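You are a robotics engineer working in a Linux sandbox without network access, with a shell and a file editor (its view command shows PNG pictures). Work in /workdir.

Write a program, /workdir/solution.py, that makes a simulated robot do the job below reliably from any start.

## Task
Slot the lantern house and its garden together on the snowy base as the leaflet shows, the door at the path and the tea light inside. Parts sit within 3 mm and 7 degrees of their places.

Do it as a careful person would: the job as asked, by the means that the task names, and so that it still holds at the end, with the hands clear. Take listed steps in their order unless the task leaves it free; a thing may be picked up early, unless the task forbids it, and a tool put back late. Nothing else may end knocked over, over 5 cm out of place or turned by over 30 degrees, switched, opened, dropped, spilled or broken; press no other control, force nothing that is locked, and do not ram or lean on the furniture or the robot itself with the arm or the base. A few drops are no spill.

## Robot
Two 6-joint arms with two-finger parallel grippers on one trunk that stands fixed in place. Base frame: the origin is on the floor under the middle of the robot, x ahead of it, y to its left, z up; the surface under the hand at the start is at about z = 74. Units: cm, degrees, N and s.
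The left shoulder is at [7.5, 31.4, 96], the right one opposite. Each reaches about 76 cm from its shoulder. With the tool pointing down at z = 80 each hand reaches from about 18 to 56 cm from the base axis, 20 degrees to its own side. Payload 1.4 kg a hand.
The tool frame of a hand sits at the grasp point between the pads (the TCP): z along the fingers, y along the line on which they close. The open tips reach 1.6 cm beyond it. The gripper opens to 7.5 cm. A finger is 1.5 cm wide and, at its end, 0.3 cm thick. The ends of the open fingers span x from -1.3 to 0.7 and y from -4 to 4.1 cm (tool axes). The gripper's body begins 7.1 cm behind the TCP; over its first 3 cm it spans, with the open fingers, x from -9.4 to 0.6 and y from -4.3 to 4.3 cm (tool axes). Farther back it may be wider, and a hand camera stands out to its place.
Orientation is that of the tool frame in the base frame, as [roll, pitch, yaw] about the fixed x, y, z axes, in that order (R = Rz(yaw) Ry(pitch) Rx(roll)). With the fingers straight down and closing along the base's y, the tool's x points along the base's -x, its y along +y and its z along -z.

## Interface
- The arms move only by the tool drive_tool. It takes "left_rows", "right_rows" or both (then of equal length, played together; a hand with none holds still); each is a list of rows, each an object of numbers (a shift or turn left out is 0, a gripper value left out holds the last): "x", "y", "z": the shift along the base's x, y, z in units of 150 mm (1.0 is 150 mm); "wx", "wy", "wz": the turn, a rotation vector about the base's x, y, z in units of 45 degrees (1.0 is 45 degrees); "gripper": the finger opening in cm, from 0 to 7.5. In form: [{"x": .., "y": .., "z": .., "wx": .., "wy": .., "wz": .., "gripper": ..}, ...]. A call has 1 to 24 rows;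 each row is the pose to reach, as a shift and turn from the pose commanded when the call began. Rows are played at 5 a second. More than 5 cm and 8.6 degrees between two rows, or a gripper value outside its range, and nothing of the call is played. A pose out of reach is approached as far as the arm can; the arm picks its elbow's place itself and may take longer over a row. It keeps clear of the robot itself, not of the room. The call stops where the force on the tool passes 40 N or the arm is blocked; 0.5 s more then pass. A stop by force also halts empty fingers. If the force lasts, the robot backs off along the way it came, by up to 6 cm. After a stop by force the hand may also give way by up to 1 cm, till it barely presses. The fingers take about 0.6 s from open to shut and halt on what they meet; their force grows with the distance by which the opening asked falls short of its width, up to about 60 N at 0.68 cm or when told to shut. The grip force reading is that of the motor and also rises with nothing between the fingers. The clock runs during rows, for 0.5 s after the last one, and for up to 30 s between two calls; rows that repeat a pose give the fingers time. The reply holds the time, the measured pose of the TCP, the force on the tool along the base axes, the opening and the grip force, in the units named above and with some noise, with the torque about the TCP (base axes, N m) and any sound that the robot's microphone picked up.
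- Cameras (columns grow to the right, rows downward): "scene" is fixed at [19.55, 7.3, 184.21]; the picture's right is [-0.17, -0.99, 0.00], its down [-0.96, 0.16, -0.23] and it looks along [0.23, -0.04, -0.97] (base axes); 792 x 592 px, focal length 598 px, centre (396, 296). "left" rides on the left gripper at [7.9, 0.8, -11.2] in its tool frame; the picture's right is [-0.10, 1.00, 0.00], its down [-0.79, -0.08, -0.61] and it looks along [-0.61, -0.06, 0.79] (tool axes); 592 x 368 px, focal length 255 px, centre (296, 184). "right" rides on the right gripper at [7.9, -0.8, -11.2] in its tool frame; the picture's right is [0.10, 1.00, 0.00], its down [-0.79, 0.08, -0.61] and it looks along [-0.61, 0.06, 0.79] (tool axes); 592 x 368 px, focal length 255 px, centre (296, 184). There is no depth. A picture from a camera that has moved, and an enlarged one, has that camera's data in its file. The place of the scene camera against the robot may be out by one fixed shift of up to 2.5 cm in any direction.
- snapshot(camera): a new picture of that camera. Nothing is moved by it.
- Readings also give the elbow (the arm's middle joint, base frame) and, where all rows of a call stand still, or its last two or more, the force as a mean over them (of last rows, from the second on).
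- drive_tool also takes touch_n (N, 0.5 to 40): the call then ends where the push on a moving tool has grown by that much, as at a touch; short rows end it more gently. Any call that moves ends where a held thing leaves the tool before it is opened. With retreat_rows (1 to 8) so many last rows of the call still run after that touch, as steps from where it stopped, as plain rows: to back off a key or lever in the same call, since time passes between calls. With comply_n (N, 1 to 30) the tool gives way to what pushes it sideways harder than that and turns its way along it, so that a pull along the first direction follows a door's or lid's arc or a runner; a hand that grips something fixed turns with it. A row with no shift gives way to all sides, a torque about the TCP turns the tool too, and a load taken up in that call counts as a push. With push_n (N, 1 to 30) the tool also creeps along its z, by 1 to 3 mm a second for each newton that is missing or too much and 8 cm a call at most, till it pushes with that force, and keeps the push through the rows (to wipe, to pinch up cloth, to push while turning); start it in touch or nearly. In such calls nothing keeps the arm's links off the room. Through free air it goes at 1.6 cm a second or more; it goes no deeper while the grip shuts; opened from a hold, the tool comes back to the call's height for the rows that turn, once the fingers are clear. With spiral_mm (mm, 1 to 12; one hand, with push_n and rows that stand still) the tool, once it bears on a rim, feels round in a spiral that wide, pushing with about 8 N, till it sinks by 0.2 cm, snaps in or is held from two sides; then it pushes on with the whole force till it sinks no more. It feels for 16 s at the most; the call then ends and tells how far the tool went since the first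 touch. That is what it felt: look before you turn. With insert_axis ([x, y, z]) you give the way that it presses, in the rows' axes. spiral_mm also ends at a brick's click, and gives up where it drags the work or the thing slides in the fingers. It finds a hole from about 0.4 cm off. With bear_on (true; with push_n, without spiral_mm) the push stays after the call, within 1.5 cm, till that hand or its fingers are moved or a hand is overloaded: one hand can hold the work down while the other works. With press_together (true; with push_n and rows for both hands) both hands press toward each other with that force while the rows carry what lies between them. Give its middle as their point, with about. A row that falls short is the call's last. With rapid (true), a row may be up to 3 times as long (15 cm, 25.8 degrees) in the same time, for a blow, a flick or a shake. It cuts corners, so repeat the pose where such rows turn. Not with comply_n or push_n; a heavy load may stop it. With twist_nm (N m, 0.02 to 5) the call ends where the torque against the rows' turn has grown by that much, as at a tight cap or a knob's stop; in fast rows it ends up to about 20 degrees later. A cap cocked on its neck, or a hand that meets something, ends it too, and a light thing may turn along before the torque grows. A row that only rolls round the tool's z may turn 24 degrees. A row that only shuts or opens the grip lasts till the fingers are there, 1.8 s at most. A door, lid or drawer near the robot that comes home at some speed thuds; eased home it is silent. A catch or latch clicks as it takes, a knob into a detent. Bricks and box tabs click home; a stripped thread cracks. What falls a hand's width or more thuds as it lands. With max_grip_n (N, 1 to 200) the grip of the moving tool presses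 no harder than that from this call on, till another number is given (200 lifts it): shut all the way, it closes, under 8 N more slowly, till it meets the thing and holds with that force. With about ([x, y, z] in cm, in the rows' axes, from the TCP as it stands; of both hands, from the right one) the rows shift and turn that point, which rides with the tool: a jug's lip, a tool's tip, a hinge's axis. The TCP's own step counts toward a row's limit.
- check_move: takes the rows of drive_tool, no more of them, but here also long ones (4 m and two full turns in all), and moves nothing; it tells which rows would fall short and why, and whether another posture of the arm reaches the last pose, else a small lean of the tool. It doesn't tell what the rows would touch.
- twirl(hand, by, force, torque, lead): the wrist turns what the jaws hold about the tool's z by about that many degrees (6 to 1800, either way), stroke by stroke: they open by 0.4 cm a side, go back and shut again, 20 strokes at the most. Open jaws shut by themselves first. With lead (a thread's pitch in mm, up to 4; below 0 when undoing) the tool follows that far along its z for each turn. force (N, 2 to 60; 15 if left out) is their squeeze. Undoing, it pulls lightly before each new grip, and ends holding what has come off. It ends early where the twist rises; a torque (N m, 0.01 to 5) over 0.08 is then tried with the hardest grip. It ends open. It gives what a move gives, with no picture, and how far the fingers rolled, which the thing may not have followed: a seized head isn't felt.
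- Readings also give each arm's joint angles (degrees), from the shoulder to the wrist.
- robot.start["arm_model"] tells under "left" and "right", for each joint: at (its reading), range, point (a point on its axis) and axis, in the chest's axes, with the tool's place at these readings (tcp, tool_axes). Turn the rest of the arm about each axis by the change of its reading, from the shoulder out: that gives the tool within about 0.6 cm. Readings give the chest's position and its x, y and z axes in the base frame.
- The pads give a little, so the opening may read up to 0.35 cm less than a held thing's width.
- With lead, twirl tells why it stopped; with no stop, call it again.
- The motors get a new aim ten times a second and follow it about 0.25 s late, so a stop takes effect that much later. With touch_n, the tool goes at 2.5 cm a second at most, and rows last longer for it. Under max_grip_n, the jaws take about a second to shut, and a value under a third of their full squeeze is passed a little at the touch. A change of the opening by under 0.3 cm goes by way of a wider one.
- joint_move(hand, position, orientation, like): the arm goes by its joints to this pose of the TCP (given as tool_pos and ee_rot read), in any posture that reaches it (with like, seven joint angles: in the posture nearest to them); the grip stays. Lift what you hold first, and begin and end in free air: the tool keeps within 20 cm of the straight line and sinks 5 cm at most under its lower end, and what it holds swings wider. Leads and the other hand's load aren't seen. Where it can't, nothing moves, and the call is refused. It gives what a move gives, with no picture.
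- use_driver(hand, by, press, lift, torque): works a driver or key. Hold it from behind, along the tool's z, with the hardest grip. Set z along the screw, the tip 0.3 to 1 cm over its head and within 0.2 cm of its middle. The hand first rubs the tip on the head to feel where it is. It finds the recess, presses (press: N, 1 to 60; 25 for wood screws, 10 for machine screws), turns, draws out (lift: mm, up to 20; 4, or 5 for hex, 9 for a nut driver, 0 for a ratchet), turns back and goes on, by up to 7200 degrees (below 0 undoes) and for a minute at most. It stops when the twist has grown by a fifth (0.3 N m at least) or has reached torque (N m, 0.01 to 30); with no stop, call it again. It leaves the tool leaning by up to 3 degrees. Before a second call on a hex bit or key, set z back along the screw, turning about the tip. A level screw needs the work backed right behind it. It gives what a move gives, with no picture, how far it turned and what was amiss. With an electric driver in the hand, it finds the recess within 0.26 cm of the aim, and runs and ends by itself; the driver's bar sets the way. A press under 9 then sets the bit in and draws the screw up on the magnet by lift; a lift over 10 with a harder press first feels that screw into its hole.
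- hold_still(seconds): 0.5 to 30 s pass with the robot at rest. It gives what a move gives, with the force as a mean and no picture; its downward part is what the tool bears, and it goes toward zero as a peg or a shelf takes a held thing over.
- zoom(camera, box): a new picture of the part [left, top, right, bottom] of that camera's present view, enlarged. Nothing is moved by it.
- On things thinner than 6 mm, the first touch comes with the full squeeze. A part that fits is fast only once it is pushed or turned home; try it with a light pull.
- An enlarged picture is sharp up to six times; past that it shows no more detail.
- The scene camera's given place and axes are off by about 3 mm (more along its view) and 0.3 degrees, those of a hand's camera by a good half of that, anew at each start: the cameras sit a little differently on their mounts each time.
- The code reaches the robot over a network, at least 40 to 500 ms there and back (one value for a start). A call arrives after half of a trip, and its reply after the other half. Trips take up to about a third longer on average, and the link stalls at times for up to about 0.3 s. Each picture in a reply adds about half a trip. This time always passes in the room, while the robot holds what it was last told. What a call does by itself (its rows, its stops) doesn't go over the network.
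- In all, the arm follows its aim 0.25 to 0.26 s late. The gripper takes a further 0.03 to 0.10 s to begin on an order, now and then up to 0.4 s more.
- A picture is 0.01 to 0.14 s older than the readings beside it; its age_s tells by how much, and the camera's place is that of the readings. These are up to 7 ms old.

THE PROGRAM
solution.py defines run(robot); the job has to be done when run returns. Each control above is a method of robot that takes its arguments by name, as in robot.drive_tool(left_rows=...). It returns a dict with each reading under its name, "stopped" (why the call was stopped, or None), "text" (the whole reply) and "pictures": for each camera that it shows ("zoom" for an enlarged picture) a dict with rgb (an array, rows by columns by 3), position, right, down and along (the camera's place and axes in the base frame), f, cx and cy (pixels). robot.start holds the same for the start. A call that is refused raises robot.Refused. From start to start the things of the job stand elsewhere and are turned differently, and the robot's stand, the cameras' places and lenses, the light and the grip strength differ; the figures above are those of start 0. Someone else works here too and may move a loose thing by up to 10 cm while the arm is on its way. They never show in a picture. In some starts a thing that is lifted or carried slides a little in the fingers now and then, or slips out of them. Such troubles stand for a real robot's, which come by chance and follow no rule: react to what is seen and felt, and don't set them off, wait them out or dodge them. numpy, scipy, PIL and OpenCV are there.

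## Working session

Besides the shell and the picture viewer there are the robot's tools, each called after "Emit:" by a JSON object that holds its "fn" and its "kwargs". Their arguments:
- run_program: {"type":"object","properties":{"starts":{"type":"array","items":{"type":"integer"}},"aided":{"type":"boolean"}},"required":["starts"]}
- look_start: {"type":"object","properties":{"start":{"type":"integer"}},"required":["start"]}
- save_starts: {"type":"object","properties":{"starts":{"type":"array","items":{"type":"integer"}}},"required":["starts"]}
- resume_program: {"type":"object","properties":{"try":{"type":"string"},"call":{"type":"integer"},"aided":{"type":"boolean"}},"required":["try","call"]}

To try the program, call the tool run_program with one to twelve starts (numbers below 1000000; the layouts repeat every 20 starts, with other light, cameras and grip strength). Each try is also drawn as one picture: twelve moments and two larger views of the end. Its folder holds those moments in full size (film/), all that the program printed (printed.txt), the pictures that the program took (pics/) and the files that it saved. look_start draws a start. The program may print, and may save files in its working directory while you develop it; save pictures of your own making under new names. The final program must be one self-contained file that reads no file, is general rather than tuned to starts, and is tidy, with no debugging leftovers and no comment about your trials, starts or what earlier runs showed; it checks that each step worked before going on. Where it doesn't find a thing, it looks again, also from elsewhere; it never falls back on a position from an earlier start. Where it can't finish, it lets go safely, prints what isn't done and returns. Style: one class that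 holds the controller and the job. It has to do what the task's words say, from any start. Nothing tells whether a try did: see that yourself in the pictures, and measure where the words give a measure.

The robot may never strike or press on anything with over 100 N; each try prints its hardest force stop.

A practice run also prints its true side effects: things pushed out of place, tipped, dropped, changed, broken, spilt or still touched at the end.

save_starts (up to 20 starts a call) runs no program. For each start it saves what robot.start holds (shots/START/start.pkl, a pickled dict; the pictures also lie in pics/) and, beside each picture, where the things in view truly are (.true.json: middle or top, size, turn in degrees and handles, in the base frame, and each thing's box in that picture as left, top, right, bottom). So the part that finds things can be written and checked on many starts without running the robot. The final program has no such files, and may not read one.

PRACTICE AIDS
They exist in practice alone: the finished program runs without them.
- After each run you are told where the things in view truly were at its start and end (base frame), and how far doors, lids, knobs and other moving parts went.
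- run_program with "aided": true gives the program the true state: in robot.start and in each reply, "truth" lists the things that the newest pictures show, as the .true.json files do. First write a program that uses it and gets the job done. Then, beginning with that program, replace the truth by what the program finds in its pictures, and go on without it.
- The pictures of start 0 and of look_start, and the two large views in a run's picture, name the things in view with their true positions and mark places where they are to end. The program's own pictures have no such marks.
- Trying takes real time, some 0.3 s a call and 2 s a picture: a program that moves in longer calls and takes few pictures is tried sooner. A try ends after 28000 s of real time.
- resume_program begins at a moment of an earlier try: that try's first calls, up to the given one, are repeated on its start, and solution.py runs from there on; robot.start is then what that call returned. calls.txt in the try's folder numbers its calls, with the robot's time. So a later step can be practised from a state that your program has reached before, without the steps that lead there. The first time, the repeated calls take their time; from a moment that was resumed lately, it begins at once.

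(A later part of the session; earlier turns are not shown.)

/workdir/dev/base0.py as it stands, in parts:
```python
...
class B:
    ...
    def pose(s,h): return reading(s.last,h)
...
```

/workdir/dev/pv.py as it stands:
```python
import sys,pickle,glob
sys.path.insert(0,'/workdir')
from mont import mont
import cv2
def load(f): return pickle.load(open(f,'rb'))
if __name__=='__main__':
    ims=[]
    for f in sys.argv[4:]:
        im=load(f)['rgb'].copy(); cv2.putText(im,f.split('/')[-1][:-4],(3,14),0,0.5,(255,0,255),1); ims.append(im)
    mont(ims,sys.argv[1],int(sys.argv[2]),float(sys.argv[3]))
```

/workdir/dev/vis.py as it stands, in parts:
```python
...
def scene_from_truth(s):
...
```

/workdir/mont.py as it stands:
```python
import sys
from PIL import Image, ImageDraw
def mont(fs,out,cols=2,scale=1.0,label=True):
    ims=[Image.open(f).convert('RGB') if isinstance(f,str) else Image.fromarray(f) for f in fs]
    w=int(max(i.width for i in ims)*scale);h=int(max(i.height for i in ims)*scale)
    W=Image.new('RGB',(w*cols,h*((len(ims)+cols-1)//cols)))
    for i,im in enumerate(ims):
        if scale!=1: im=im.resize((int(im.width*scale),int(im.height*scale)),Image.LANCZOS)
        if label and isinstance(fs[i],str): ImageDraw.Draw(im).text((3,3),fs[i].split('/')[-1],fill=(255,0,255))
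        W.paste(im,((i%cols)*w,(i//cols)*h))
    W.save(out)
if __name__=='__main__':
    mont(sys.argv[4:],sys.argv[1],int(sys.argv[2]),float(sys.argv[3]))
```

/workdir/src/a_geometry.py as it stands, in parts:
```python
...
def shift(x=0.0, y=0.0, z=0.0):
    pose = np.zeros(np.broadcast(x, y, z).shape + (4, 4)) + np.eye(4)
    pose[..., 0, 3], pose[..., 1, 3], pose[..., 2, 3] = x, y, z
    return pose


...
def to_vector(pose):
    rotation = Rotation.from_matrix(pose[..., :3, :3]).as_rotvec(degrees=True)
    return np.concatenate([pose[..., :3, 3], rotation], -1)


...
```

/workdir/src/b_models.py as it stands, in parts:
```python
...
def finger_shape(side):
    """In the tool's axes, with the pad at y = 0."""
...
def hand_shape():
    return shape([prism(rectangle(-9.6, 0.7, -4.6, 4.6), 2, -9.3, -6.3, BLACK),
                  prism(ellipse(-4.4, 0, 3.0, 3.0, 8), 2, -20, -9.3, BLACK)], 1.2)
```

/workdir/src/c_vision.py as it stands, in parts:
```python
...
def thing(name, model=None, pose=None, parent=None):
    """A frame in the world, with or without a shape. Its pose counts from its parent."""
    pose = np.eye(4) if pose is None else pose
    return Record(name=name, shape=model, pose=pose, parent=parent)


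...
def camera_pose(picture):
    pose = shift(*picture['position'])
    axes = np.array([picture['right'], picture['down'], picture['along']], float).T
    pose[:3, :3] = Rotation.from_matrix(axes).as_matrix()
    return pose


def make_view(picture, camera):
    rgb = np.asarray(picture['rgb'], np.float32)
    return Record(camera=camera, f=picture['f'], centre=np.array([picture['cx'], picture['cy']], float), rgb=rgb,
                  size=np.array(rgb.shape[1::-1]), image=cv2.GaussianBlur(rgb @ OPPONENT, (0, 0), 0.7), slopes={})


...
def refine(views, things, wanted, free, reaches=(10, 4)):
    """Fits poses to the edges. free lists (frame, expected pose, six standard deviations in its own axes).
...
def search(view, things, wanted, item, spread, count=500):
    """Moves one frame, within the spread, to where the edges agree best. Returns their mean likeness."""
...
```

```bash
cd /workdir; cat src/c_vision.py; cat dev/vis.py; cat dev/base0.py; cat solution.py
```

```text
# --------------------------------------------------------------------------------------- vision

OPPONENT = np.array([[0.2, 0.2, 0.2], [1, -1, 0], [-0.35, -0.35, 0.7]], np.float32).T


def thing(name, model=None, pose=None, parent=None):
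    """A frame in the world, with or without a shape. Its pose counts from its parent."""
    pose = np.eye(4) if pose is None else pose
    return Record(name=name, shape=model, pose=pose, parent=parent)


def world(item):
    return item.pose if item.parent is None else world(item.parent) @ item.pose


def rides_on(item, carrier):
    return item is carrier or (item.parent is not None and rides_on(item.parent, carrier))


def camera_pose(picture):
    pose = shift(*picture['position'])
    axes = np.array([picture['right'], picture['down'], picture['along']], float).T
    pose[:3, :3] = Rotation.from_matrix(axes).as_matrix()
    return pose


def make_view(picture, camera):
    rgb = np.asarray(picture['rgb'], np.float32)
    return Record(camera=camera, f=picture['f'], centre=np.array([picture['cx'], picture['cy']], float), rgb=rgb,
                  size=np.array(rgb.shape[1::-1]), image=cv2.GaussianBlur(rgb @ OPPONENT, (0, 0), 0.7), slopes={})


def to_pixels(view, points):
    """Points in the camera's axes as pixels."""
    return view.centre + view.f * points[..., :2] / np.maximum(points[..., 2:], 0.5)


def project(view, points):
    return to_pixels(view, apply(inv(world(view.camera)), points))


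def rays(view, pixels):
    """Directions in the camera's axes, of depth 1."""
    return np.concatenate([(pixels - view.centre) / view.f, np.ones(pixels.shape[:-1] + (1,))], -1)


def on_level(view, pixels, z):
    """Where the pixels' rays meet a horizontal plane."""
    pose = world(view.camera)
    directions = rays(view, np.asarray(pixels, float)) @ pose[:3, :3].T
    return pose[:3, 3] + directions * (z - pose[2, 3]) / np.minimum(directions[..., 2:], -1e-3)


def cast(view, things, pixels):
    """Depth, thing and shaded colour that the model shows at these pixels."""
    directions, camera = rays(view, pixels), world(view.camera)
    depth, owner = np.full(len(pixels), np.inf), np.full(len(pixels), -1)
    colour = np.tile(np.array(OAK, float), (len(pixels), 1))
    for index, item in enumerate(things):
        pose = world(item)
        local = inv(pose) @ camera
        origin, ways = local[:3, 3], directions @ local[:3, :3].T + 1e-9
        box = (np.stack([item.shape.low, item.shape.high])[:, None] - origin) / ways
        near = np.flatnonzero(np.maximum(box.min(0).max(1), 0) <= np.minimum(box.max(0).min(1), depth))
        if not len(near):
            continue
        planes, starts = item.shape.drawn
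        slope = (planes[:, :3] @ ways[near].T).astype(np.float32)
        reach = -(planes[:, :3] @ origin + planes[:, 3])[:, None].astype(np.float32) / np.where(slope == 0, 1e-9, slope)
        entry = np.where(slope < 0, reach, -np.inf)
        enter = np.maximum.reduceat(entry, starts)
        leave = np.minimum.reduceat(np.where(slope < 0, np.inf, reach), starts)
        enter = np.where((enter < leave) & (enter > 0.5), enter, np.inf)
        piece, first = enter.argmin(0), enter.min(0)
        hit = first < depth[near]
        of_piece = np.repeat(np.arange(len(starts)), np.diff(np.r_[starts, len(planes)]))
        face = np.where(of_piece[:, None] == piece[hit], entry[:, hit], -np.inf).argmax(0)
        shade = 0.7 + 0.3 * (planes[face, :3] @ pose[2, :3])
        depth[near[hit]], owner[near[hit]] = first[hit], index
        colour[near[hit]] = item.shape.colours[face] * shade[:, None]
    return depth, owner, colour


def edge_samples(view, things, wanted, spacing=7.0):
    """Points on the wanted things' visible edges, with the change of colour to expect across them."""
    camera, found = inv(world(view.camera)), []
    for index, item in enumerate(things):
        if not any(item is w for w in wanted):
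            continue
        pose = camera @ world(item)
        ends = item.shape.edges
        pieces = np.ceil(norm(ends[:, 1] - ends[:, 0], axis=1) / 3).astype(int)
        edge = np.repeat(np.arange(len(ends)), pieces)
        rank = np.arange(len(edge)) - np.repeat(np.cumsum(pieces) - pieces, pieces)
        span = (ends[edge, 1] - ends[edge, 0]) / pieces[edge, None]
        start = ends[edge, 0] + span * rank[:, None]
        a, b = apply(pose, start), apply(pose, start + span)
        line = to_pixels(view, b) - to_pixels(view, a)
        length = norm(line, axis=1)
        count = np.where((np.minimum(a[:, 2], b[:, 2]) > 3) & (length > 2.5), np.ceil(length / spacing), 0).astype(int)
        edge = np.repeat(np.arange(len(start)), count)
        along = (np.arange(len(edge)) - np.repeat(np.cumsum(count) - count, count) + 0.5) / count[edge]
        points = start[edge] + span[edge] * along[:, None]
        seen = apply(pose, points)
        pixels = to_pixels(view, seen)
        keep = ((pixels > 3) & (pixels < view.size - 3)).all(1)
        normal = line[edge, ::-1] * (1, -1) / length[edge, None]
        weight = np.minimum(length[edge] / count[edge] / spacing, 1)
        found.append(np.c_[np.full(len(edge), index), points, pixels, normal, seen[:, 2], weight][keep])
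    rows = np.vstack(found) if found else np.zeros((0, 10))
    cell = np.c_[rows[:, 0], np.floor(rows[:, 4:6] / 1.5), np.round(abs(rows[:, 6]) * 4), np.floor(rows[:, 8] * 2)]
    rows = rows[np.unique(cell, axis=0, return_index=True)[1]]
    rows = rows[cast(view, things, rows[:, 4:6])[0] > rows[:, 8] - 0.06]
    beside = rows[:, 4:6] + np.array([-1.3, -0.4, 0.4, 1.3])[:, None, None] * rows[:, 6:8]
    depth, owner, colour = (a.reshape((4, len(rows)) + a.shape[1:]) for a in cast(view, things, beside.reshape(-1, 2)))
    contrast = (colour[2] + colour[3] - colour[0] - colour[1]) / 2 @ OPPONENT
    masked = ((owner != rows[:, 0]) & (depth < rows[:, 8] - 0.5)).any(0)
    keep = (norm(contrast, axis=1) > 9) & (owner == rows[:, 0]).any(0) & ~masked
    rows = rows[keep]
    return Record(owner=rows[:, 0].astype(int), points=rows[:, 1:4], pixels=rows[:, 4:6], normal=rows[:, 6:8],
                  depth=rows[:, 8], weight=rows[:, 9], contrast=contrast[keep])


def sample_image(image, pixels):
    flat = (pixels.reshape(-1, pixels.shape[-2], 2) - 0.5).astype(np.float32)
    values = cv2.remap(image, flat[..., 0], flat[..., 1], cv2.INTER_LINEAR, borderMode=cv2.BORDER_REPLICATE)
    return values.reshape(pixels.shape[:-1] + (-1,))


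def likeness(change, contrast):
    """From 0 to 1: how well a change of colour across an edge agrees with the expected one."""
    size = norm(contrast, axis=-1)
    along = np.maximum((change * contrast).sum(-1) / size, 0)
    return along / (along + 0.25 * size + 3) * (along / (norm(change, axis=-1) + 1e-3)) ** 2


def edge_peaks(view, samples, reach):
    """The likeliest edges across each sample: their offsets in pixels and their merits."""
    steps = np.arange(-reach - 2, reach + 3.0)
    line = samples.pixels[:, None] + steps[:, None] * samples.normal[:, None]
    tangent = samples.normal[:, None, ::-1] * (1, -1)
    profile = sum(sample_image(view.image, line + k * tangent) for k in (-1.5, 0, 1.5)) / 3
    change = (profile[:, 2:] - profile[:, :-2]) * 1.5
    strength = (change * samples.contrast[:, None]).sum(-1)
    before, here, after = strength[:, :-2], strength[:, 1:-1], strength[:, 2:]
    merit = likeness(change[:, 1:-1], samples.contrast[:, None]) * ((here >= before) & (here > after))
    offset = steps[2:-2] + np.clip(0.5 * (before - after) / np.minimum(before - 2 * here + after, -1e-6), -0.5, 0.5)
    best = np.argsort(-merit, axis=1)[:, :4]
    return np.take_along_axis(offset, best, 1), np.take_along_axis(merit, best, 1)


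def placed(things, samples):
    poses = np.array([world(item) for item in things])[samples.owner]
    return np.einsum('nij,nj->ni', poses[:, :3, :3], samples.points) + poses[:, :3, 3]


def carried(view, things, samples, item):
    """For each sample: 1 if it moves with the frame, -1 if the camera does, 0 if both or neither."""
    riders = np.array([rides_on(other, item) for other in things], float)
    return riders[samples.owner] - rides_on(view.camera, item)


def linearised(view, things, samples, frames):
    """How far each sample has moved across its edge, and the derivative by the frames' poses."""
    points, camera = placed(things, samples), world(view.camera)
    seen = apply(inv(camera), points)
    moved = ((to_pixels(view, seen) - samples.pixels) * samples.normal).sum(1)
    pull = np.c_[samples.normal, -(samples.normal * seen[:, :2]).sum(1) / seen[:, 2]] * (view.f / seen[:, 2:])
    columns = []
    for item in frames:
        pose = world(item)
        way = pull @ camera[:3, :3].T @ pose[:3, :3]
        lever = np.radians(np.cross(apply(inv(pose), points), way))
        columns.append(np.c_[way, lever] * carried(view, things, samples, item)[:, None])
    return moved, np.hstack(columns)


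def refine(views, things, wanted, free, reaches=(10, 4)):
    """Fits poses to the edges. free lists (frame, expected pose, six standard deviations in its own axes).
    Returns, by name, the share of each thing's edges that agree and their amount; and the covariance."""
    frames = [item for item, _, _ in free]
    stiffness = 1 / np.maximum(np.concatenate([spread for _, _, spread in free]), 1e-3) ** 2
    normal = np.diag(stiffness)
    agree, total = np.zeros(len(things)), np.zeros(len(things))
    for reach in reaches:
        sets = [(view, edge_samples(view, things, wanted)) for view in views]
        sets = [(view, samples, *edge_peaks(view, samples, reach)) for view, samples in sets if len(samples.owner)]
        for width in np.r_[np.geomspace(reach * 0.6, 1.0, 7), 1.0]:
            normal = np.diag(stiffness)
            gradient = -stiffness * np.concatenate([to_vector(inv(mean) @ item.pose) for item, mean, _ in free])
            agree, total = np.zeros(len(things)), np.zeros(len(things))
            for view, samples, offsets, merits in sets:
                moved, jacobian = linearised(view, things, samples, frames)
                noise = np.hypot(0.7, 0.012 * view.f / samples.depth)
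                loose = np.sqrt(jacobian ** 2 @ (1 / stiffness))
                scale = np.hypot(noise, np.minimum(width, 2 * loose))[:, None]
                miss = offsets - moved[:, None]
                votes = merits ** 2 / (1 + (miss / scale) ** 2 / 2) ** 2
                best = votes.argmax(1)[:, None]
                miss, vote, merit = (np.take_along_axis(a, best, 1)[:, 0] for a in (miss, votes, merits))
                weight = vote * samples.weight / noise ** 2
                normal = normal + jacobian.T @ (jacobian * weight[:, None])
                gradient += jacobian.T @ (weight * miss)
                good = (merit > 0.25) & (abs(miss) < 1 + noise)
                agree += np.bincount(samples.owner, samples.weight * good, len(things))
                total += np.bincount(samples.owner, samples.weight, len(things))
            for item, step in zip(frames, np.linalg.solve(normal, gradient).reshape(-1, 6)):
                item.pose = item.pose @ from_vector(step)
    return {item.name: (agree[i] / max(total[i], 1e-6), total[i]) for i, item in enumerate(things)}, inv(normal)


def slopes(view, blur):
    if blur not in view.slopes:
        smooth = cv2.GaussianBlur(view.image, (0, 0), blur)
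        view.slopes[blur] = [np.ascontiguousarray(g * 2.5 * blur, np.float32) for g in np.gradient(smooth, axis=(1, 0))]
    return view.slopes[blur]


def search(view, things, wanted, item, spread, count=500):
    """Moves one frame, within the spread, to where the edges agree best. Returns their mean likeness."""
    samples = edge_samples(view, things, wanted)
    sign = carried(view, things, samples, item)
    random = np.random.default_rng(0)
    chosen = random.permutation(np.flatnonzero(sign))
    chosen = chosen[np.argsort(-samples.weight[chosen] * random.uniform(0.2, 1, len(chosen)))[:240]]
    if len(chosen) < 6:
        return 0.0
    pose, spread = world(item), np.asarray(spread, float)
    points, to_camera = apply(inv(pose), placed(things, samples)[chosen]), inv(world(view.camera)) @ pose
    normal, contrast = samples.normal[chosen].astype(np.float32), samples.contrast[chosen].astype(np.float32)
    jacobian = linearised(view, things, samples, [item])[1][chosen] * spread
    stretch, axes = np.linalg.eigh(jacobian.T @ jacobian / len(chosen))
    stretch = np.sqrt(np.maximum(stretch, 1e-9))
    width, best = stretch.max(), np.zeros((1, 6))
    while True:
        steps = random.normal(size=(count, 6)) * np.minimum(1, width / stretch) @ axes.T
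        steps[:len(best)] = 0
        tries = best[np.arange(count) % len(best)] + steps
        moves = from_vector(tries * spread)
        pixels = to_pixels(view, apply(to_camera @ (moves if sign[chosen[0]] > 0 else inv(moves)), points))
        across, down = slopes(view, 2.0 ** int(np.clip(np.log2(width / 2), 0, 3)))
        change = sample_image(across, pixels) * normal[:, :1] + sample_image(down, pixels) * normal[:, 1:]
        inside = ((pixels > 0) & (pixels < view.size)).all(-1)
        merit = np.where(inside, likeness(change, contrast), 0.12).mean(1) - 0.002 * (tries ** 2).sum(1)
        best = tries[np.argsort(-merit)[:12]]
        if width < 2.5:
            item.pose = item.pose @ from_vector(best[0] * spread)
            return merit.max()
        width /= 1.8

import sys,glob,json,pickle,time
sys.path.insert(0,'/workdir')
for f in ('a_geometry','b_models','c_vision'): exec(open(f'/workdir/src/{f}.py').read())
from PIL import Image
from mont import mont
np.set_printoptions(precision=2,suppress=True,linewidth=200)
def load(f):
    if f.endswith('.pkl'): return pickle.load(open(f,'rb'))
    c=json.load(open(f+'.json')); c['rgb']=np.array(Image.open(f+'.png').convert('RGB')); return c
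def overlay(view,things,wanted=None,k=1,crop=None,spacing=4):
    s=edge_samples(view,things,wanted or things,spacing)
    im=np.clip(view.rgb,0,255).astype(np.uint8)
    im=cv2.resize(im,None,fx=k,fy=k,interpolation=cv2.INTER_CUBIC)
    if len(s.owner):
        off,mer=edge_peaks(view,s,4); good=((mer>0.25)&(abs(off)<1+np.hypot(.7,.012*view.f/s.depth)[:,None])).any(1)
        for p,g in zip(s.pixels,good):
            cv2.circle(im,tuple(int(v) for v in np.round((p*k-0.5)*16)),14,(0,255,0) if g else (255,0,255),-1,cv2.LINE_AA,4)
    if crop: im=im[crop[1]*k:crop[3]*k,crop[0]*k:crop[2]*k]
    return im
def render(view,things):
    w,h=view.size; px=np.stack(np.meshgrid(np.arange(w)+.5,np.arange(h)+.5),-1).reshape(-1,2)
    return np.vstack([cast(view,things,p)[2] for p in np.array_split(px,20)]).reshape(h,w,3).astype(np.uint8)
SH={'door wall':wall_shape([(-2.95,-1.26,3.43,5.37),(1.26,2.95,3.43,5.37),(-.87,.87,1.13,4.6)]),'window wall':wall_shape([(x-.845,x+.845,3.0,4.94) for x in(-1.9,0,1.9)]),'gable':gable_shape(),'tabbed':tabbed_tree_shape(),'pointed':pointed_tree_shape(),'fence':fence_shape(),'snowman':snowman_shape(),'light':light_shape(),'roof':roof_shape(),'chimney':chimney_shape(),'base':base_shape(),'board':board_shape(),'leaflet':leaflet_shape()}
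def scene_from_truth(s):
    tr=json.load(open(f'/workdir/shots/{s}/pics/000_scene.true.json'))['things']; g=lambda n:[t for t in tr if n in t['name']][0]
    d=g('door'); ga=g('gable'); v=np.array(d['centre'][:2])-ga['centre'][:2]; yaw=np.degrees(np.arctan2(v[1],v[0])-np.arctan2(38,-3))
    c=np.array(d['centre'][:2])-apply(turn('z',yaw),[(-12,21.5,0)])[0,:2]
    T={}; T['board']=thing('board',SH['board'],planar(*c,BOARD_Z,yaw))
    for n,(x,y,a,l) in RACKS.items():
        T[n]=thing(n,SH[[k for k in SH if k in n][0]],planar(x,y,0,a),T['board'])
    b=g('base'); T['base']=thing('base',SH['base'],planar(*b['centre'][:2],BOARD_Z+BASE_HEIGHT,b['yaw']))
    for n in('light','roof','chimney'):
        b=g(n); T[n]=thing(n,SH[n],planar(*b['centre'],b['yaw'])@turn('x',90 if b['tilt']>80 else 0)@shift(z=-b['size'][2]/2))
    return T
import numpy as np, pickle, os, time, json
from scipy.spatial.transform import Rotation as Rot
R0=np.diag([-1.,1,-1])
def Rz(a): return Rot.from_euler('z',a,degrees=True).as_matrix()
def Ry(a): return Rot.from_euler('y',a,degrees=True).as_matrix()
def Rx(a): return Rot.from_euler('x',a,degrees=True).as_matrix()
def T(p=(0,0,0),R=np.eye(3)):
    M=np.eye(4);M[:3,:3]=R;M[:3,3]=p;return M
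def tool(p,head=0,tilt=0,lean=0): return T(p,Rz(head)@Ry(-tilt)@Rx(lean)@R0)
def reading(r,h): return T(r[h+'_tool_pos'],Rot.from_euler('xyz',r[h+'_ee_rot'],degrees=True).as_matrix())
class B:
    def __init__(s,robot):
        s.r=robot; s.last=robot.start; s.cmd={h:reading(robot.start,h) for h in('left','right')}; s.n=0; s.truth=robot.start.get('truth'); s.log=[]
    def pose(s,h): return reading(s.last,h)
    def move(s,h,M,step=4.0,dstep=7.5,grip=None,hold=0,**kw):
        A=s.cmd[h]; dp=M[:3,3]-A[:3,3]; dw=np.degrees(Rot.from_matrix(M[:3,:3]@A[:3,:3].T).as_rotvec())
        n=int(max(1,np.ceil(np.linalg.norm(dp)/step),np.ceil(np.linalg.norm(dw)/dstep)))
        done=0
        while done<n:
            k=min(24-hold,n-done)
            rows=[]
            for i in list(range(1,k+1))+[k]*hold:
                f=i/n
                row=dict(zip(('x','y','z','wx','wy','wz'),map(float,list(dp*f/15)+list(dw*f/45))))
                if grip is not None: row['gripper']=grip
                rows.append(row)
            s.last=s.r.drive_tool(**{h+'_rows':rows},**kw); done+=k
            if s.last['stopped']:
                print('STOP',s.last['stopped']); s.cmd[h]=s.pose(h); return s.last
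        s.cmd[h]=M.copy()
        extra=[l for l in s.last['text'].split('\n') if not l.startswith(('left_','right_','chest','clock')) and 'joints allow' not in l]
        if extra: print('   ',extra)
        return s.last
    def grip(s,h,g,**kw):
        s.last=s.r.drive_tool(**{h+'_rows':[{'gripper':g}]},**kw); return s.last
    def save(s,name,p,r):
        d=dict(p); d['read']={k:v for k,v in s.last.items() if k not in('pictures','text','truth')}; d['truth']=r.get('truth'); d['cmd']={h:v.copy() for h,v in s.cmd.items()}
        pickle.dump(d,open('%03d_%s.pkl'%(s.n,name),'wb')); s.n+=1
        if r.get('truth'): s.truth=r['truth']
        return p
    def snap(s,cam,name=''):
        r=s.r.snapshot(camera=cam); return s.save(name or cam,r['pictures'][cam],r)
    def zoom(s,cam,box,name=''):
        r=s.r.zoom(camera=cam,box=[int(round(b)) for b in box]); return s.save(name or cam+'z',r['pictures']['zoom'],r)
    def zoom_at(s,P,k=6,name=''):
        c=s.r.start['pictures']['scene']; d=np.array(P)-c['position']; z=d@c['along']
        u=c['cx']+c['f']*(d@c['right'])/z; v=c['cy']+c['f']*(d@c['down'])/z
        w,h=792/k/2,592/k/2
        u=np.clip(u,w,792-w);v=np.clip(v,h,592-h)
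        return s.zoom('scene',[u-w,v-h,u+w,v+h],name)

SIDE={'left':1,'right':-1}
LIM=np.array([[-148,173],[-88,118],[20,175],[-88,88],[2,178],[-118,118]])
def fk(h,q):
    s=SIDE[h]; phi=-s*q[0]; el=np.radians(103.78-q[1]-q[2]); a=180-q[1]-q[2]-q[3]
    r=2+26.4*np.sin(np.radians(q[1]))+25.225*np.cos(el)+7.4*np.sin(np.radians(a))
    z=96+26.4*np.cos(np.radians(q[1]))+25.225*np.sin(el)-7.4*np.cos(np.radians(a))
    R=Rz(phi)@Ry(-a)@Rx(s*(q[4]-90))@Rz(s*q[5])@R0
    return T(np.array([6,30*s,z])+Rz(phi)@[r,0,0]+R@[4.4,0,16.63],R)
def ik(h,M):
    s=SIDE[h]; R=M[:3,:3]; W=M[:3,3]-R@[4.4,0,16.63]-[6,30*s,96]
    phi=np.degrees(np.arctan2(W[1],W[0]))
    na,lam,rho=Rot.from_matrix(Rz(-phi)@R@R0).as_euler('YXZ',degrees=True); a=-na
    r=np.hypot(W[0],W[1])-2-7.4*np.sin(np.radians(a)); z=W[2]+7.4*np.cos(np.radians(a))
    d=np.hypot(r,z); c=(d*d-26.4**2-25.225**2)/(2*26.4*25.225)
    if abs(c)>1: return None
    b=np.arccos(c); q2=90-np.degrees(np.arctan2(z,r)+np.arctan2(25.225*np.sin(b),26.4+25.225*np.cos(b)))
    q4=13.78+np.degrees(b)
    return np.array([-s*phi,q2,q4,180-a-q2-q4,90+s*lam,s*rho])
def margin(h,M):
    q=ik(h,M)
    return -99 if q is None else min((q-LIM[:,0]).min(),(LIM[:,1]-q).min())
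def jmove(s,h,M):
    q=ik(h,M); assert margin(h,M)>0,(h,M,q)
    s.last=s.r.joint_move(hand=h,position=M[:3,3].tolist(),orientation=Rot.from_matrix(M[:3,:3]).as_euler('xyz',degrees=True).tolist(),like=np.insert(q,2,0).tolist())
    s.cmd[h]=M.copy()
    if s.last['stopped']: print('STOP',s.last['stopped']); s.cmd[h]=s.pose(h)
    return s.last
B.jmove=jmove
import sys; sys.path.insert(0,'/workdir/dev')
from base0 import *
def run(robot):
    t0=time.time()
    b=B(robot); tr=robot.start['truth']; rng=np.random.default_rng(1)
    d=[t for t in tr if t['name']=='door wall'][0]['centre']; c=np.array([d[0]+12,d[1]-21.5])
    park={'left':tool([24,48,99],0),'right':tool([24,-48,99],0)}
    for h in park: b.jmove(h,park[h])
    b.snap('scene')
    for h,s in SIDE.items():
        b.grip(h,2.0)
        k=0
        while k<12:
            M=tool([c[0]+rng.uniform(-12,8),c[1]+s*rng.uniform(-10,27),rng.uniform(89,92)],rng.uniform(-120,120),rng.uniform(0,25))
            if margin(h,M)<6 or (M@[7.9,0,-11.2,1])[0]<22: continue
            up=b.cmd[h].copy()
            b.jmove(h,M); b.snap(h,h+'_pose'); k+=1
            if k in(4,):
                for v in [(0.1,0,0)]*3+[(-0.1,0,0)]*3+[(0,0.1,0)]*3+[(0,-0.1,0)]*3+[(0,0,0.1)]*2+[(0,0,-0.1)]*3:
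                    M=M.copy(); M[:3,3]+=v; b.move(h,M); b.snap(h,h+'_step')
        for g in (0,0.3,4,7.5):
            b.grip(h,g); b.zoom(h,[296-111,112,296+111,250],h+'_fing')
        b.jmove(h,park[h])
    print('real',t0,time.time()-t0)
```

```bash
cd /workdir; ls runs/007_start15 | head -90; python3 dev/pv.py pics/a.png 4 0.75 runs/007_start15/0{01,02,03,04}_left_pose.pkl runs/007_start15/02{2,3,4,5}_left_pose.pkl runs/007_start15/*_left_fing.pkl; python3 - <<'E'
import pickle
d=pickle.load(open('/workdir/runs/007_start15/001_left_pose.pkl','rb'))
print({k:v for k,v in d.items() if k!='rgb'})
E
```

```text
000_scene.pkl
001_left_pose.pkl
002_left_pose.pkl
003_left_pose.pkl
004_left_pose.pkl
005_left_step.pkl
006_left_step.pkl
007_left_step.pkl
008_left_step.pkl
009_left_step.pkl
010_left_step.pkl
011_left_step.pkl
012_left_step.pkl
013_left_step.pkl
014_left_step.pkl
015_left_step.pkl
016_left_step.pkl
017_left_step.pkl
018_left_step.pkl
019_left_step.pkl
020_left_step.pkl
021_left_step.pkl
022_left_pose.pkl
023_left_pose.pkl
024_left_pose.pkl
025_left_pose.pkl
026_left_pose.pkl
027_left_pose.pkl
028_left_pose.pkl
029_left_pose.pkl
030_left_fing.pkl
031_left_fing.pkl
032_left_fing.pkl
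033_left_fing.pkl
034_right_pose.pkl
035_right_pose.pkl
036_right_pose.pkl
037_right_pose.pkl
038_right_step.pkl
039_right_step.pkl
040_right_step.pkl
041_right_step.pkl
042_right_step.pkl
043_right_step.pkl
044_right_step.pkl
045_right_step.pkl
046_right_step.pkl
047_right_step.pkl
048_right_step.pkl
049_right_step.pkl
050_right_step.pkl
051_right_step.pkl
052_right_step.pkl
053_right_step.pkl
054_right_step.pkl
055_right_pose.pkl
056_right_pose.pkl
057_right_pose.pkl
058_right_pose.pkl
059_right_pose.pkl
060_right_pose.pkl
061_right_pose.pkl
062_right_pose.pkl
063_right_fing.pkl
064_right_fing.pkl
065_right_fing.pkl
066_right_fing.pkl
calls.txt
film
film.png
pics
printed.txt
solution.py
{'position': array([39.75, 23.04, 99.39]), 'right': array([-0.9786, -0.2058,  0.0125]), 'down': array([-0.1363,  0.6912,  0.7097]), 'along': array([-0.1546,  0.6927, -0.7044]), 'f': 254.6, 'cx': 296.0, 'cy': 184.0, 'age_s': 0.03, 'read': {'stopped': None, 'clock': 6.8, 'left_tool_pos': [37.74, 32.14, 89.49], 'left_ee_rot': [179.9, 7.7, -72.6], 'left_force': [-1.9, 0.4, 0.4], 'left_ft_torque': [-0.02, -0.02, -0.01], 'left_finger_gap': 2.04, 'left_grip_force': 0.0, 'left_joint angles': [-7.7, 12.3, 0.0, 109.5, 59.6, 97.6, 99.9], 'left_elbow': [13.64, 30.95, 121.68], 'right_tool_pos': [23.98, -48.15, 98.98], 'right_ee_rot': [-179.5, 0.0, -179.8], 'right_force': [1.0, -0.2, 0.6], 'right_ft_torque': [-0.04, 0.03, -0.01], 'right_finger_gap': 7.49, 'right_grip_force': 0.2, 'right_joint angles': [-38.8, 3.2, 0.0, 99.2, 77.4, 90.3, -39.0], 'right_elbow': [8.82, -32.14, 122.19], 'chest position': [0.0, -0.01, 96.01], 'chest axes': [[1.0, 0.0, 0.0], [0.0, 1.0, 0.0], [0.0, 0.0, 1.0]]}, 'truth': [{'name': 'snowy base', 'centre': [38.5, 7.0, 76.2], 'size': [22.0, 16.0, 2.7], 'yaw': -90.0, 'tilt': 0,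 'foot_top_z': [74.9, 77.6]}, {'name': 'battery tea light', 'centre': [51.9, 14.7, 76.6], 'size': [3.6, 3.6, 3.4], 'yaw': 177.0, 'tilt': 0, 'foot_top_z': [74.9, 78.3]}, {'name': 'door wall', 'centre': [27.5, 28.5, 78.2], 'size': [9.6, 0.3, 6.6], 'yaw': -90.0, 'tilt': 0, 'foot_top_z': [74.9, 81.5]}, {'name': 'window wall', 'centre': [33.0, 28.5, 78.2], 'size': [9.6, 0.3, 6.6], 'yaw': -90.0, 'tilt': 0, 'foot_top_z': [74.9, 81.5]}, {'name': 'gable wall', 'centre': [30.5, -9.5, 79.5], 'size': [8.0, 0.3, 9.2], 'yaw': 0.0, 'tilt': 0, 'foot_top_z': [74.9, 84.1]}, {'name': 'gable wall', 'centre': [30.5, -14.7, 79.5], 'size': [8.0, 0.3, 9.2], 'yaw': 0.0, 'tilt': 0, 'foot_top_z': [74.9, 84.1]}, {'name': 'folded roof', 'centre': [42.5, -12.6, 78.3], 'size': [9.4, 9.6, 6.9], 'yaw': -95.0, 'tilt': 0, 'foot_top_z': [74.9, 81.8]}, {'name': 'chimney', 'centre': [50.5, 8.7, 76.9], 'size': [2.2, 2.6, 4.0], 'yaw': -32.0, 'tilt': 0, 'foot_top_z': [74.9, 78.9]}, {'name': 'tabbed tree half', 'centre': [38.5, 33.0, 78.8], 'size': [4.8, 0.3, 7.8], 'yaw': -90.0, 'tilt': 0, 'foot_top_z': [74.9, 82.7]}, {'name': 'pointed tree half', 'centre': [28.5, -20.2, 79.0], 'size': [4.8, 0.3, 8.2], 'yaw': 0.0, 'tilt': 0, 'foot_top_z': [74.9, 83.1]}, {'name': 'tabbed tree half', 'centre': [38.5, 24.5, 78.8], 'size': [4.8, 0.3, 7.8], 'yaw': -90.0, 'tilt': 0, 'foot_top_z': [74.9, 82.7]}, {'name': 'pointed tree half', 'centre': [37.0, -20.2, 79.0], 'size': [4.8, 0.3, 8.2], 'yaw': 0.0, 'tilt': 0, 'foot_top_z': [74.9, 83.1]}, {'name': 'picket fence', 'centre': [44.5, 32.5, 76.8], 'size': [6.7, 0.3, 3.9], 'yaw': -90.0, 'tilt': 0, 'foot_top_z': [74.9, 78.8]}, {'name': 'snowman', 'centre': [44.5, 24.0, 78.1], 'size': [3.0, 0.3, 6.4], 'yaw': -90.0, 'tilt': 0, 'foot_top_z': [74.9, 81.3]}, {'name': 'teal project board',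 'centre': [39.5, 7.0, 74.9], 'size': [62.0, 30.0, 1.8], 'yaw': -90.0, 'tilt': 0, 'foot_top_z': [74.0, 75.8]}, {'name': 'lantern house leaflet', 'centre': [69.8, 3.6, 87.3], 'size': [42.0, 19.3, 26.5], 'yaw': -84.0, 'tilt': 0, 'foot_top_z': [74.0, 100.5]}], 'cmd': {'left': array([[ 3.00825558e-01, -9.52789454e-01, -4.11854371e-02,
         3.77364325e+01],
       [-9.43983601e-01, -3.03631778e-01,  1.29238943e-01,
         3.21671568e+01],
       [-1.35642710e-01,  0.00000000e+00, -9.90757819e-01,
         8.94324788e+01],
       [ 0.00000000e+00,  0.00000000e+00,  0.00000000e+00,
         1.00000000e+00]]), 'right': array([[ -1.,   0.,   0.,  24.],
       [  0.,   1.,   0., -48.],
       [  0.,   0.,  -1.,  99.],
       [  0.,   0.,   0.,   1.]])}}
```

View /workdir/pics/a.png

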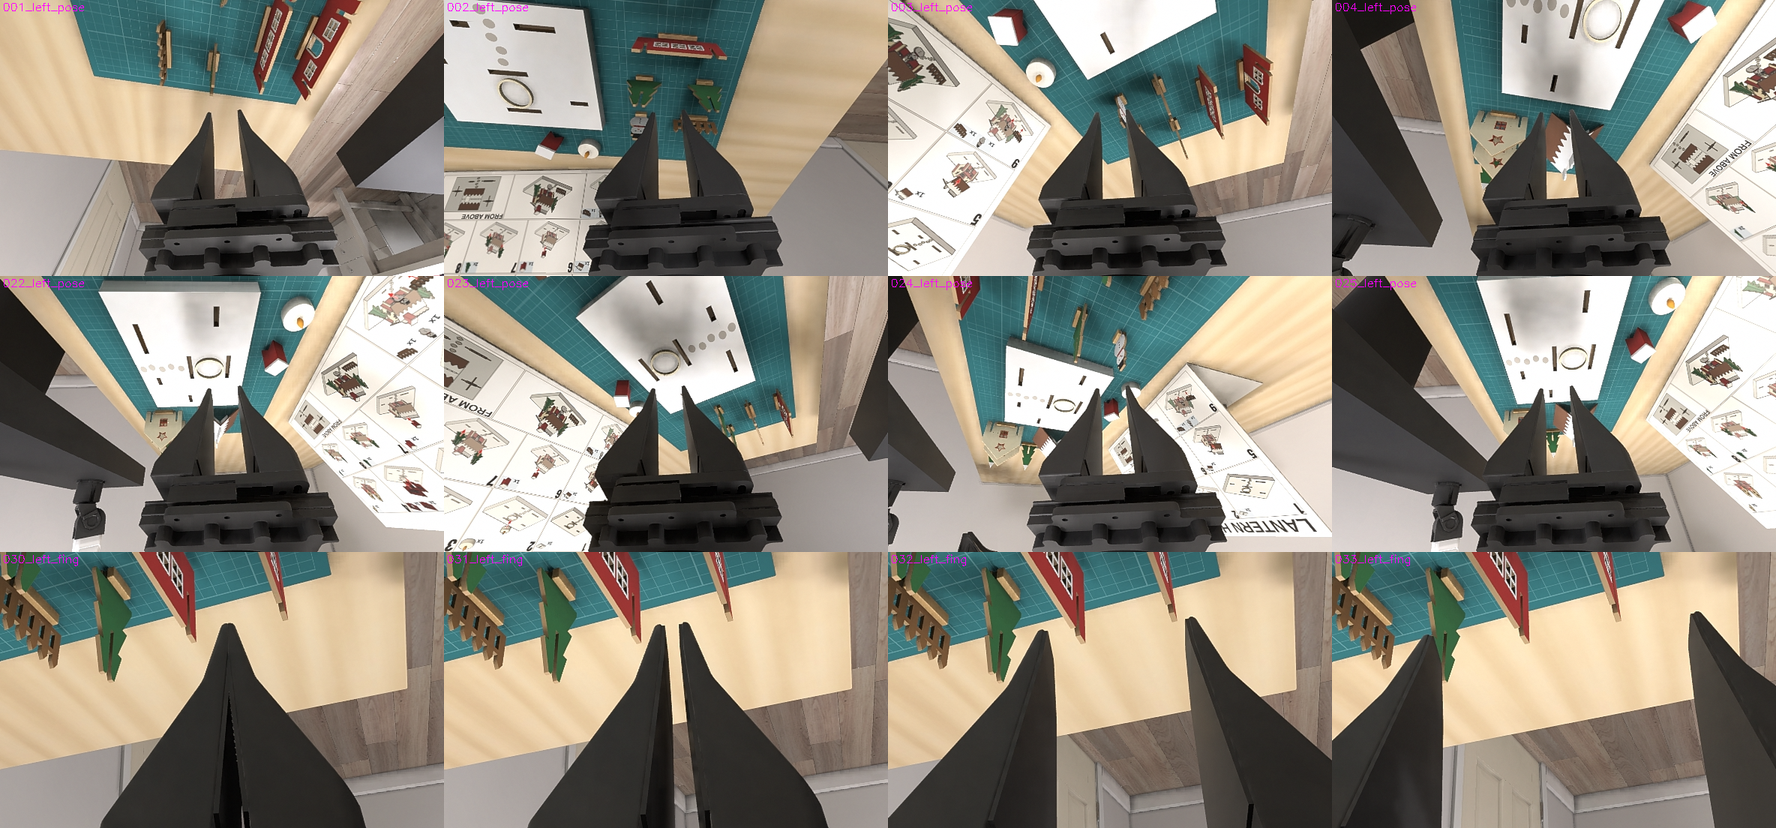

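```bash
cd /workdir; cat > dev/reg7.py <<'E'
exec(open('/workdir/dev/vis.py').read())
def reading(r,h):
    M=shift(*r[h+'_tool_pos']); M[:3,:3]=Rotation.from_euler('xyz',r[h+'_ee_rot'],degrees=True).as_matrix(); return M
FS={s:finger_shape(s) for s in(1,-1)}; HS=hand_shape()
run=sys.argv[1]; st=int(run.split('start')[1]); out=[]
T=scene_from_truth(st%20)
prev=None
for f in sorted(glob.glob(f'/workdir/runs/{run}/*_pose.pkl')+glob.glob(f'/workdir/runs/{run}/*_step.pkl')):
    d=load(f); h='left' if 'left' in f else 'right'
    R=reading(d['read'],h); C=camera_pose(d); mount=inv(R)@C
    tool=thing('tool',HS,R.copy()); cam=thing('cam',None,mount,tool); gap=d['read'][h+'_finger_gap']
    fing=[thing('f%d'%s,FS[s],shift(y=s*gap/2),tool) for s in(1,-1)]
    v=make_view(d,cam); th=list(T.values())+[tool]+fing; want=[T[k] for k in T if k not in('roof','light','chimney')]
    t0=time.time()
    if 'step' in f: tool.pose=R@prev; m=0
    else: m=search(v,th,want,tool,[.6,.6,.6,2.5,2.5,2.5],800)
    t1=time.time()
    res,cov=refine([v],th,want,[(tool,R,[.8,.8,.8,4,4,4])],(8,4,3) if 'pose' in f else (5,3))
    prev=inv(R)@tool.pose
    sh=sum(a*b for a,b in res.values())/sum(b for a,b in res.values())
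    out.append(dict(f=f,h=h,R=R,true=tool.pose.copy(),mount=mount,q=d['read'][h+'_joint angles'],cmd=d['cmd'][h],sh=sh,cov=cov,force=d['read'][h+'_force']))
    if 'pose' in f: print(f[-18:],to_vector(prev),'m%.2f sh%.2f'%(m,sh),np.sqrt(np.diag(cov)),'%.1f %.1f'%(t1-t0,time.time()-t1))
pickle.dump(out,open(f'/workdir/dev/reg_{run}.pkl','wb'))
E
(OMP_NUM_THREADS=1 python3 dev/reg7.py 007_start15 > /tmp/r15.txt; OMP_NUM_THREADS=1 python3 dev/reg7.py 007_start22 > /tmp/r22.txt) & (OMP_NUM_THREADS=1 python3 dev/reg7.py 007_start7 > /tmp/r7.txt;  OMP_NUM_THREADS=1 python3 dev/reg7.py 007_start44 > /tmp/r44.txt); wait; cat /tmp/r15.txt; cut -c1-75 /tmp/r7.txt /tmp/r22.txt /tmp/r44.txt
```

```text
/001_left_pose.pkl [ 0.25  0.03 -0.55  0.03  0.8   2.06] m0.36 sh0.83 [0.04 0.02 0.02 0.09 0.15 0.05] 0.3 0.4
/002_left_pose.pkl [ 0.08 -0.24 -0.44  0.38  0.14  2.06] m0.36 sh0.87 [0.02 0.02 0.02 0.06 0.08 0.03] 0.3 0.4
/003_left_pose.pkl [ 0.18 -0.1  -0.48 -0.12  0.2   2.09] m0.36 sh0.82 [0.03 0.03 0.02 0.08 0.11 0.04] 0.3 0.4
/004_left_pose.pkl [ 0.07  0.02 -0.23  0.27  0.48  2.12] m0.33 sh0.92 [0.03 0.03 0.02 0.09 0.11 0.05] 0.2 0.3
/022_left_pose.pkl [-0.02 -0.04 -0.36  0.25  0.23  1.94] m0.37 sh0.90 [0.02 0.03 0.03 0.11 0.09 0.04] 0.2 0.3
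/023_left_pose.pkl [ 0.19 -0.16 -0.31 -0.16  0.09  2.13] m0.32 sh0.87 [0.03 0.03 0.02 0.08 0.11 0.03] 0.2 0.4
/024_left_pose.pkl [-0.02 -0.13 -0.36  0.18 -0.07  1.95] m0.34 sh0.85 [0.02 0.02 0.02 0.05 0.07 0.03] 0.3 0.5
/025_left_pose.pkl [-0.05 -0.06 -0.34  0.23  0.06  2.16] m0.37 sh0.84 [0.03 0.04 0.03 0.11 0.1  0.05] 0.2 0.3
/026_left_pose.pkl [ 0.23 -0.07 -0.51  0.19  0.2   2.05] m0.34 sh0.83 [0.03 0.02 0.01 0.08 0.11 0.04] 0.3 0.4
/027_left_pose.pkl [ 0.33 -0.07 -0.51 -0.1   0.53  2.09] m0.36 sh0.85 [0.03 0.02 0.03 0.08 0.11 0.05] 0.3 0.4
/028_left_pose.pkl [ 0.14 -0.24 -0.17 -0.33  0.16  2.1 ] m0.34 sh0.83 [0.03 0.02 0.02 0.07 0.09 0.03] 0.3 0.4
/029_left_pose.pkl [ 0.14 -0.15 -0.46 -0.22  0.37  1.86] m0.30 sh0.83 [0.03 0.03 0.04 0.09 0.11 0.05] 0.3 0.4
034_right_pose.pkl [ 0.93 -1.36  0.62  0.14  5.26 -2.3 ] m0.26 sh0.84 [0.03 0.02 0.02 0.05 0.1  0.02] 0.3 0.5
035_right_pose.pkl [ 1.48  0.45  0.3  -4.74  1.   -1.27] m0.28 sh0.82 [0.02 0.02 0.02 0.07 0.08 0.03] 0.3 0.5
036_right_pose.pkl [-0.19 -0.64  1.01 -1.76  4.9  -1.89] m0.20 sh0.41 [0.06 0.04 0.04 0.14 0.17 0.08] 0.2 0.4
037_right_pose.pkl [ 0.88 -1.85  0.37  0.44  5.5  -2.07] m0.26 sh0.87 [0.03 0.02 0.03 0.06 0.12 0.03] 0.3 0.4
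055_right_pose.pkl [-0.15 -0.92  0.39  3.47  3.13 -2.34] m0.27 sh0.88 [0.05 0.04 0.04 0.13 0.16 0.06] 0.3 0.3
056_right_pose.pkl [ 1.47 -0.74  0.28 -2.63  4.51 -1.36] m0.29 sh0.83 [0.02 0.04 0.03 0.11 0.09 0.04] 0.3 0.4
057_right_pose.pkl [ 0.9  -1.06  0.27 -1.75  5.01 -1.5 ] m0.27 sh0.79 [0.04 0.03 0.03 0.09 0.12 0.03] 0.4 0.5
058_right_pose.pkl [ 0.73 -0.51  0.27 -2.93  4.11 -1.23] m0.26 sh0.78 [0.03 0.03 0.03 0.09 0.1  0.03] 0.3 0.5
059_right_pose.pkl [ 0.75  0.08  0.13 -4.46  1.39 -0.71] m0.22 sh0.81 [0.02 0.03 0.03 0.09 0.09 0.04] 0.3 0.4
060_right_pose.pkl [ 0.94 -0.68  0.17 -3.12  4.02 -1.86] m0.29 sh0.84 [0.03 0.04 0.02 0.12 0.12 0.04] 0.3 0.4
061_right_pose.pkl [ 0.3  -1.51  0.52  0.65  4.4  -2.57] m0.26 sh0.82 [0.03 0.02 0.02 0.05 0.09 0.02] 0.3 0.5
062_right_pose.pkl [ 1.13 -0.72  0.15 -3.23  3.92 -1.49] m0.31 sh0.89 [0.03 0.04 0.03 0.13 0.11 0.05] 0.3 0.4
/001_left_pose.pkl [ 0.48  0.13 -0.27  0.14  0.14  2.1 ] m0.36 sh0.81 [0.03
/002_left_pose.pkl [ 0.33 -0.27 -0.24 -0.05  0.27  1.88] m0.32 sh0.88 [0.02
/003_left_pose.pkl [ 0.44 -0.1  -0.25 -0.24 -0.45  2.04] m0.29 sh0.80 [0.03
/004_left_pose.pkl [ 0.3  -0.05 -0.1  -0.15  1.01  2.06] m0.32 sh0.90 [0.03
/022_left_pose.pkl [ 0.18 -0.07 -0.2   0.67  0.92  1.77] m0.38 sh0.94 [0.02
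/023_left_pose.pkl [ 0.16 -0.09 -0.1  -0.07 -0.6   2.06] m0.30 sh0.88 [0.03
/024_left_pose.pkl [ 0.11 -0.3  -0.2   0.41  0.5   1.76] m0.31 sh0.86 [0.02
/025_left_pose.pkl [ 0.12 -0.12 -0.2   0.65  0.85  1.96] m0.34 sh0.91 [0.03
/026_left_pose.pkl [ 0.46  0.01 -0.28  0.16 -0.14  1.98] m0.32 sh0.82 [0.03
/027_left_pose.pkl [ 0.51 -0.03 -0.24 -0.18  0.04  2.14] m0.35 sh0.81 [0.03
/028_left_pose.pkl [ 0.2  -0.12  0.04  0.02 -0.86  2.01] m0.29 sh0.88 [0.03
/029_left_pose.pkl [ 0.32 -0.07 -0.26 -0.06 -0.23  1.95] m0.31 sh0.80 [0.04
034_right_pose.pkl [ 0.49 -0.69  0.62 -0.66  2.55 -2.06] m0.36 sh0.86 [0.02
035_right_pose.pkl [ 0.55  0.06  0.59 -2.25 -0.43 -1.24] m0.32 sh0.86 [0.02
036_right_pose.pkl [ 0.49 -0.91  0.65 -0.47  2.62 -1.76] m0.33 sh0.91 [0.03
037_right_pose.pkl [-0.07 -0.6   0.32  1.18  2.23 -1.54] m0.35 sh0.93 [0.04
055_right_pose.pkl [ 0.67 -0.47  0.4  -1.6   1.77 -1.47] m0.33 sh0.89 [0.02
056_right_pose.pkl [ 0.41 -0.66  0.44 -1.51  1.93 -1.53] m0.32 sh0.84 [0.03
057_right_pose.pkl [ 0.33 -0.4   0.25 -1.92  1.27 -1.31] m0.24 sh0.83 [0.02
058_right_pose.pkl [ 0.21 -0.03  0.19 -1.92 -0.22 -1.3 ] m0.26 sh0.86 [0.02
059_right_pose.pkl [ 0.42 -0.85  0.68 -0.26  2.68 -2.16] m0.33 sh0.89 [0.02
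060_right_pose.pkl [ 0.51 -0.57  0.43 -2.05  1.15 -1.27] m0.31 sh0.92 [0.02
061_right_pose.pkl [ 0.39 -0.11  0.29 -1.72  0.83 -1.46] m0.26 sh0.88 [0.02
062_right_pose.pkl [ 0.13 -0.51  0.15 -0.53  2.19 -1.48] m0.31 sh0.88 [0.02
/001_left_pose.pkl [ 0.35  0.23 -0.64  4.29  0.4   3.1 ] m0.35 sh0.80 [0.03
/002_left_pose.pkl [ 0.18 -0.25 -0.31  0.27 -3.92  3.53] m0.33 sh0.88 [0.02
/003_left_pose.pkl [ 0.94 -0.01 -0.63  3.88 -1.32  3.11] m0.30 sh0.81 [0.03
/004_left_pose.pkl [-0.96 -0.65 -0.2  -2.62 -2.72  3.83] m0.33 sh0.92 [0.03
/022_left_pose.pkl [-0.65  0.12 -0.44 -3.62 -0.6   4.65] m0.35 sh0.88 [0.03
/023_left_pose.pkl [-0.31  0.11 -0.68 -3.65 -1.41  4.47] m0.27 sh0.87 [0.02
/024_left_pose.pkl [-0.85  0.06 -0.37 -3.58 -0.85  4.67] m0.36 sh0.90 [0.03
/025_left_pose.pkl [ 0.57  0.06 -0.56  3.79 -2.07  3.22] m0.28 sh0.81 [0.03
/026_left_pose.pkl [ 0.5   0.02 -0.62  3.98 -0.17  2.6 ] m0.33 sh0.84 [0.03
/027_left_pose.pkl [-0.88 -0.4  -0.36 -2.84 -2.27  4.27] m0.32 sh0.85 [0.03
/028_left_pose.pkl [-1.18  0.46 -0.34 -3.84  0.26  3.99] m0.29 sh0.90 [0.03
/029_left_pose.pkl [-0.1  -1.13 -0.55 -0.18 -3.92  3.24] m0.28 sh0.90 [0.03
034_right_pose.pkl [ 0.05  0.54  0.02 -1.86 -2.3  -0.88] m0.35 sh0.88 [0.03
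035_right_pose.pkl [-0.5   0.2   0.36  2.05 -2.33 -0.71] m0.36 sh0.84 [0.02
036_right_pose.pkl [-0.12  0.57  0.37 -1.32 -2.31 -0.98] m0.31 sh0.88 [0.03
037_right_pose.pkl [ 0.1   0.65  0.26 -1.97 -2.02 -0.65] m0.36 sh0.92 [0.02
055_right_pose.pkl [ 0.13  0.12 -0.02 -3.38 -0.01 -0.07] m0.31 sh0.92 [0.04
056_right_pose.pkl [ 0.56  0.13  0.24 -1.56  2.09 -0.3 ] m0.33 sh0.92 [0.02
057_right_pose.pkl [-0.26  0.51  0.05 -0.27 -2.91 -1.25] m0.36 sh0.87 [0.03
058_right_pose.pkl [-0.07  0.33  0.11 -1.08 -3.02 -0.83] m0.33 sh0.85 [0.03
059_right_pose.pkl [-0.05  0.3  -0.03 -0.17 -3.55 -0.8 ] m0.30 sh0.84 [0.02
060_right_pose.pkl [ 0.37  0.29  0.11 -2.87  0.48 -0.27] m0.38 sh0.92 [0.02
061_right_pose.pkl [-0.3   0.18  0.43  0.87 -2.93 -0.44] m0.37 sh0.92 [0.03
062_right_pose.pkl [-0.22  0.24  0.04  2.23 -3.01 -1.18] m0.26 sh0.84 [0.02
/001_left_pose.pkl [ 0.3   0.   -0.19 -2.13  1.83 -2.3 ] m0.34 sh0.76 [0.04
/002_left_pose.pkl [ 0.19  0.18 -0.33  1.37  2.53 -2.78] m0.31 sh0.85 [0.02
/003_left_pose.pkl [-0.06  0.27 -0.06 -1.67  2.05 -2.34] m0.25 sh0.72 [0.04
/004_left_pose.pkl [ 1.21  0.23  0.14  2.25  1.15 -2.68] m0.25 sh0.76 [0.03
/022_left_pose.pkl [ 0.82 -0.03 -0.26  2.15 -0.66 -3.64] m0.29 sh0.77 [0.04
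/023_left_pose.pkl [ 0.55  0.1  -0.13  2.68 -0.3  -3.59] m0.25 sh0.79 [0.02
/024_left_pose.pkl [ 0.71 -0.16 -0.13  2.25 -0.61 -3.29] m0.34 sh0.83 [0.04
/025_left_pose.pkl [-0.01  0.16 -0.24 -1.11  2.62 -2.41] m0.25 sh0.77 [0.03
/026_left_pose.pkl [ 0.35  0.02 -0.07 -2.13  1.95 -2.1 ] m0.29 sh0.81 [0.03
/027_left_pose.pkl [ 0.54  0.52  0.04  1.38  2.93 -2.56] m0.31 sh0.82 [0.02
/028_left_pose.pkl [ 0.08  0.17  0.21 -2.37  1.4  -1.97] m0.28 sh0.72 [0.04
/029_left_pose.pkl [ 1.05  0.19 -0.09  2.36  0.79 -2.97] m0.24 sh0.73 [0.03
034_right_pose.pkl [-0.77 -0.47  0.16  2.81  0.01  0.54] m0.25 sh0.87 [0.02
035_right_pose.pkl [ 0.35  0.23 -0.01 -1.93  2.58  0.94] m0.37 sh0.86 [0.02
036_right_pose.pkl [-0.02 -0.9   0.16  2.08  2.59  0.5 ] m0.34 sh0.89 [0.02
037_right_pose.pkl [-0.72 -0.48  0.21  2.69  0.15  0.47] m0.29 sh0.95 [0.05
055_right_pose.pkl [ 0.31 -0.39  0.13  0.28  3.29  1.02] m0.31 sh0.86 [0.03
056_right_pose.pkl [ 0.01 -0.39 -0.01  0.26  3.07  1.19] m0.29 sh0.83 [0.02
057_right_pose.pkl [ 0.09 -0.03 -0.07 -1.55  2.66  1.35] m0.23 sh0.84 [0.02
058_right_pose.pkl [ 0.09 -0.71  0.38  2.16  2.33  0.14] m0.30 sh0.87 [0.02
059_right_pose.pkl [ 0.13 -0.26 -0.05 -0.4   3.12  1.11] m0.30 sh0.86 [0.03
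060_right_pose.pkl [-0.44 -0.45 -0.05  2.21  1.85  0.66] m0.27 sh0.83 [0.02
061_right_pose.pkl [ 0.48  0.15 -0.12 -1.74  2.91  1.68] m0.35 sh0.83 [0.02
062_right_pose.pkl [-0.28 -0.97  0.2   2.72  1.79  0.52] m0.33 sh0.86 [0.02
```

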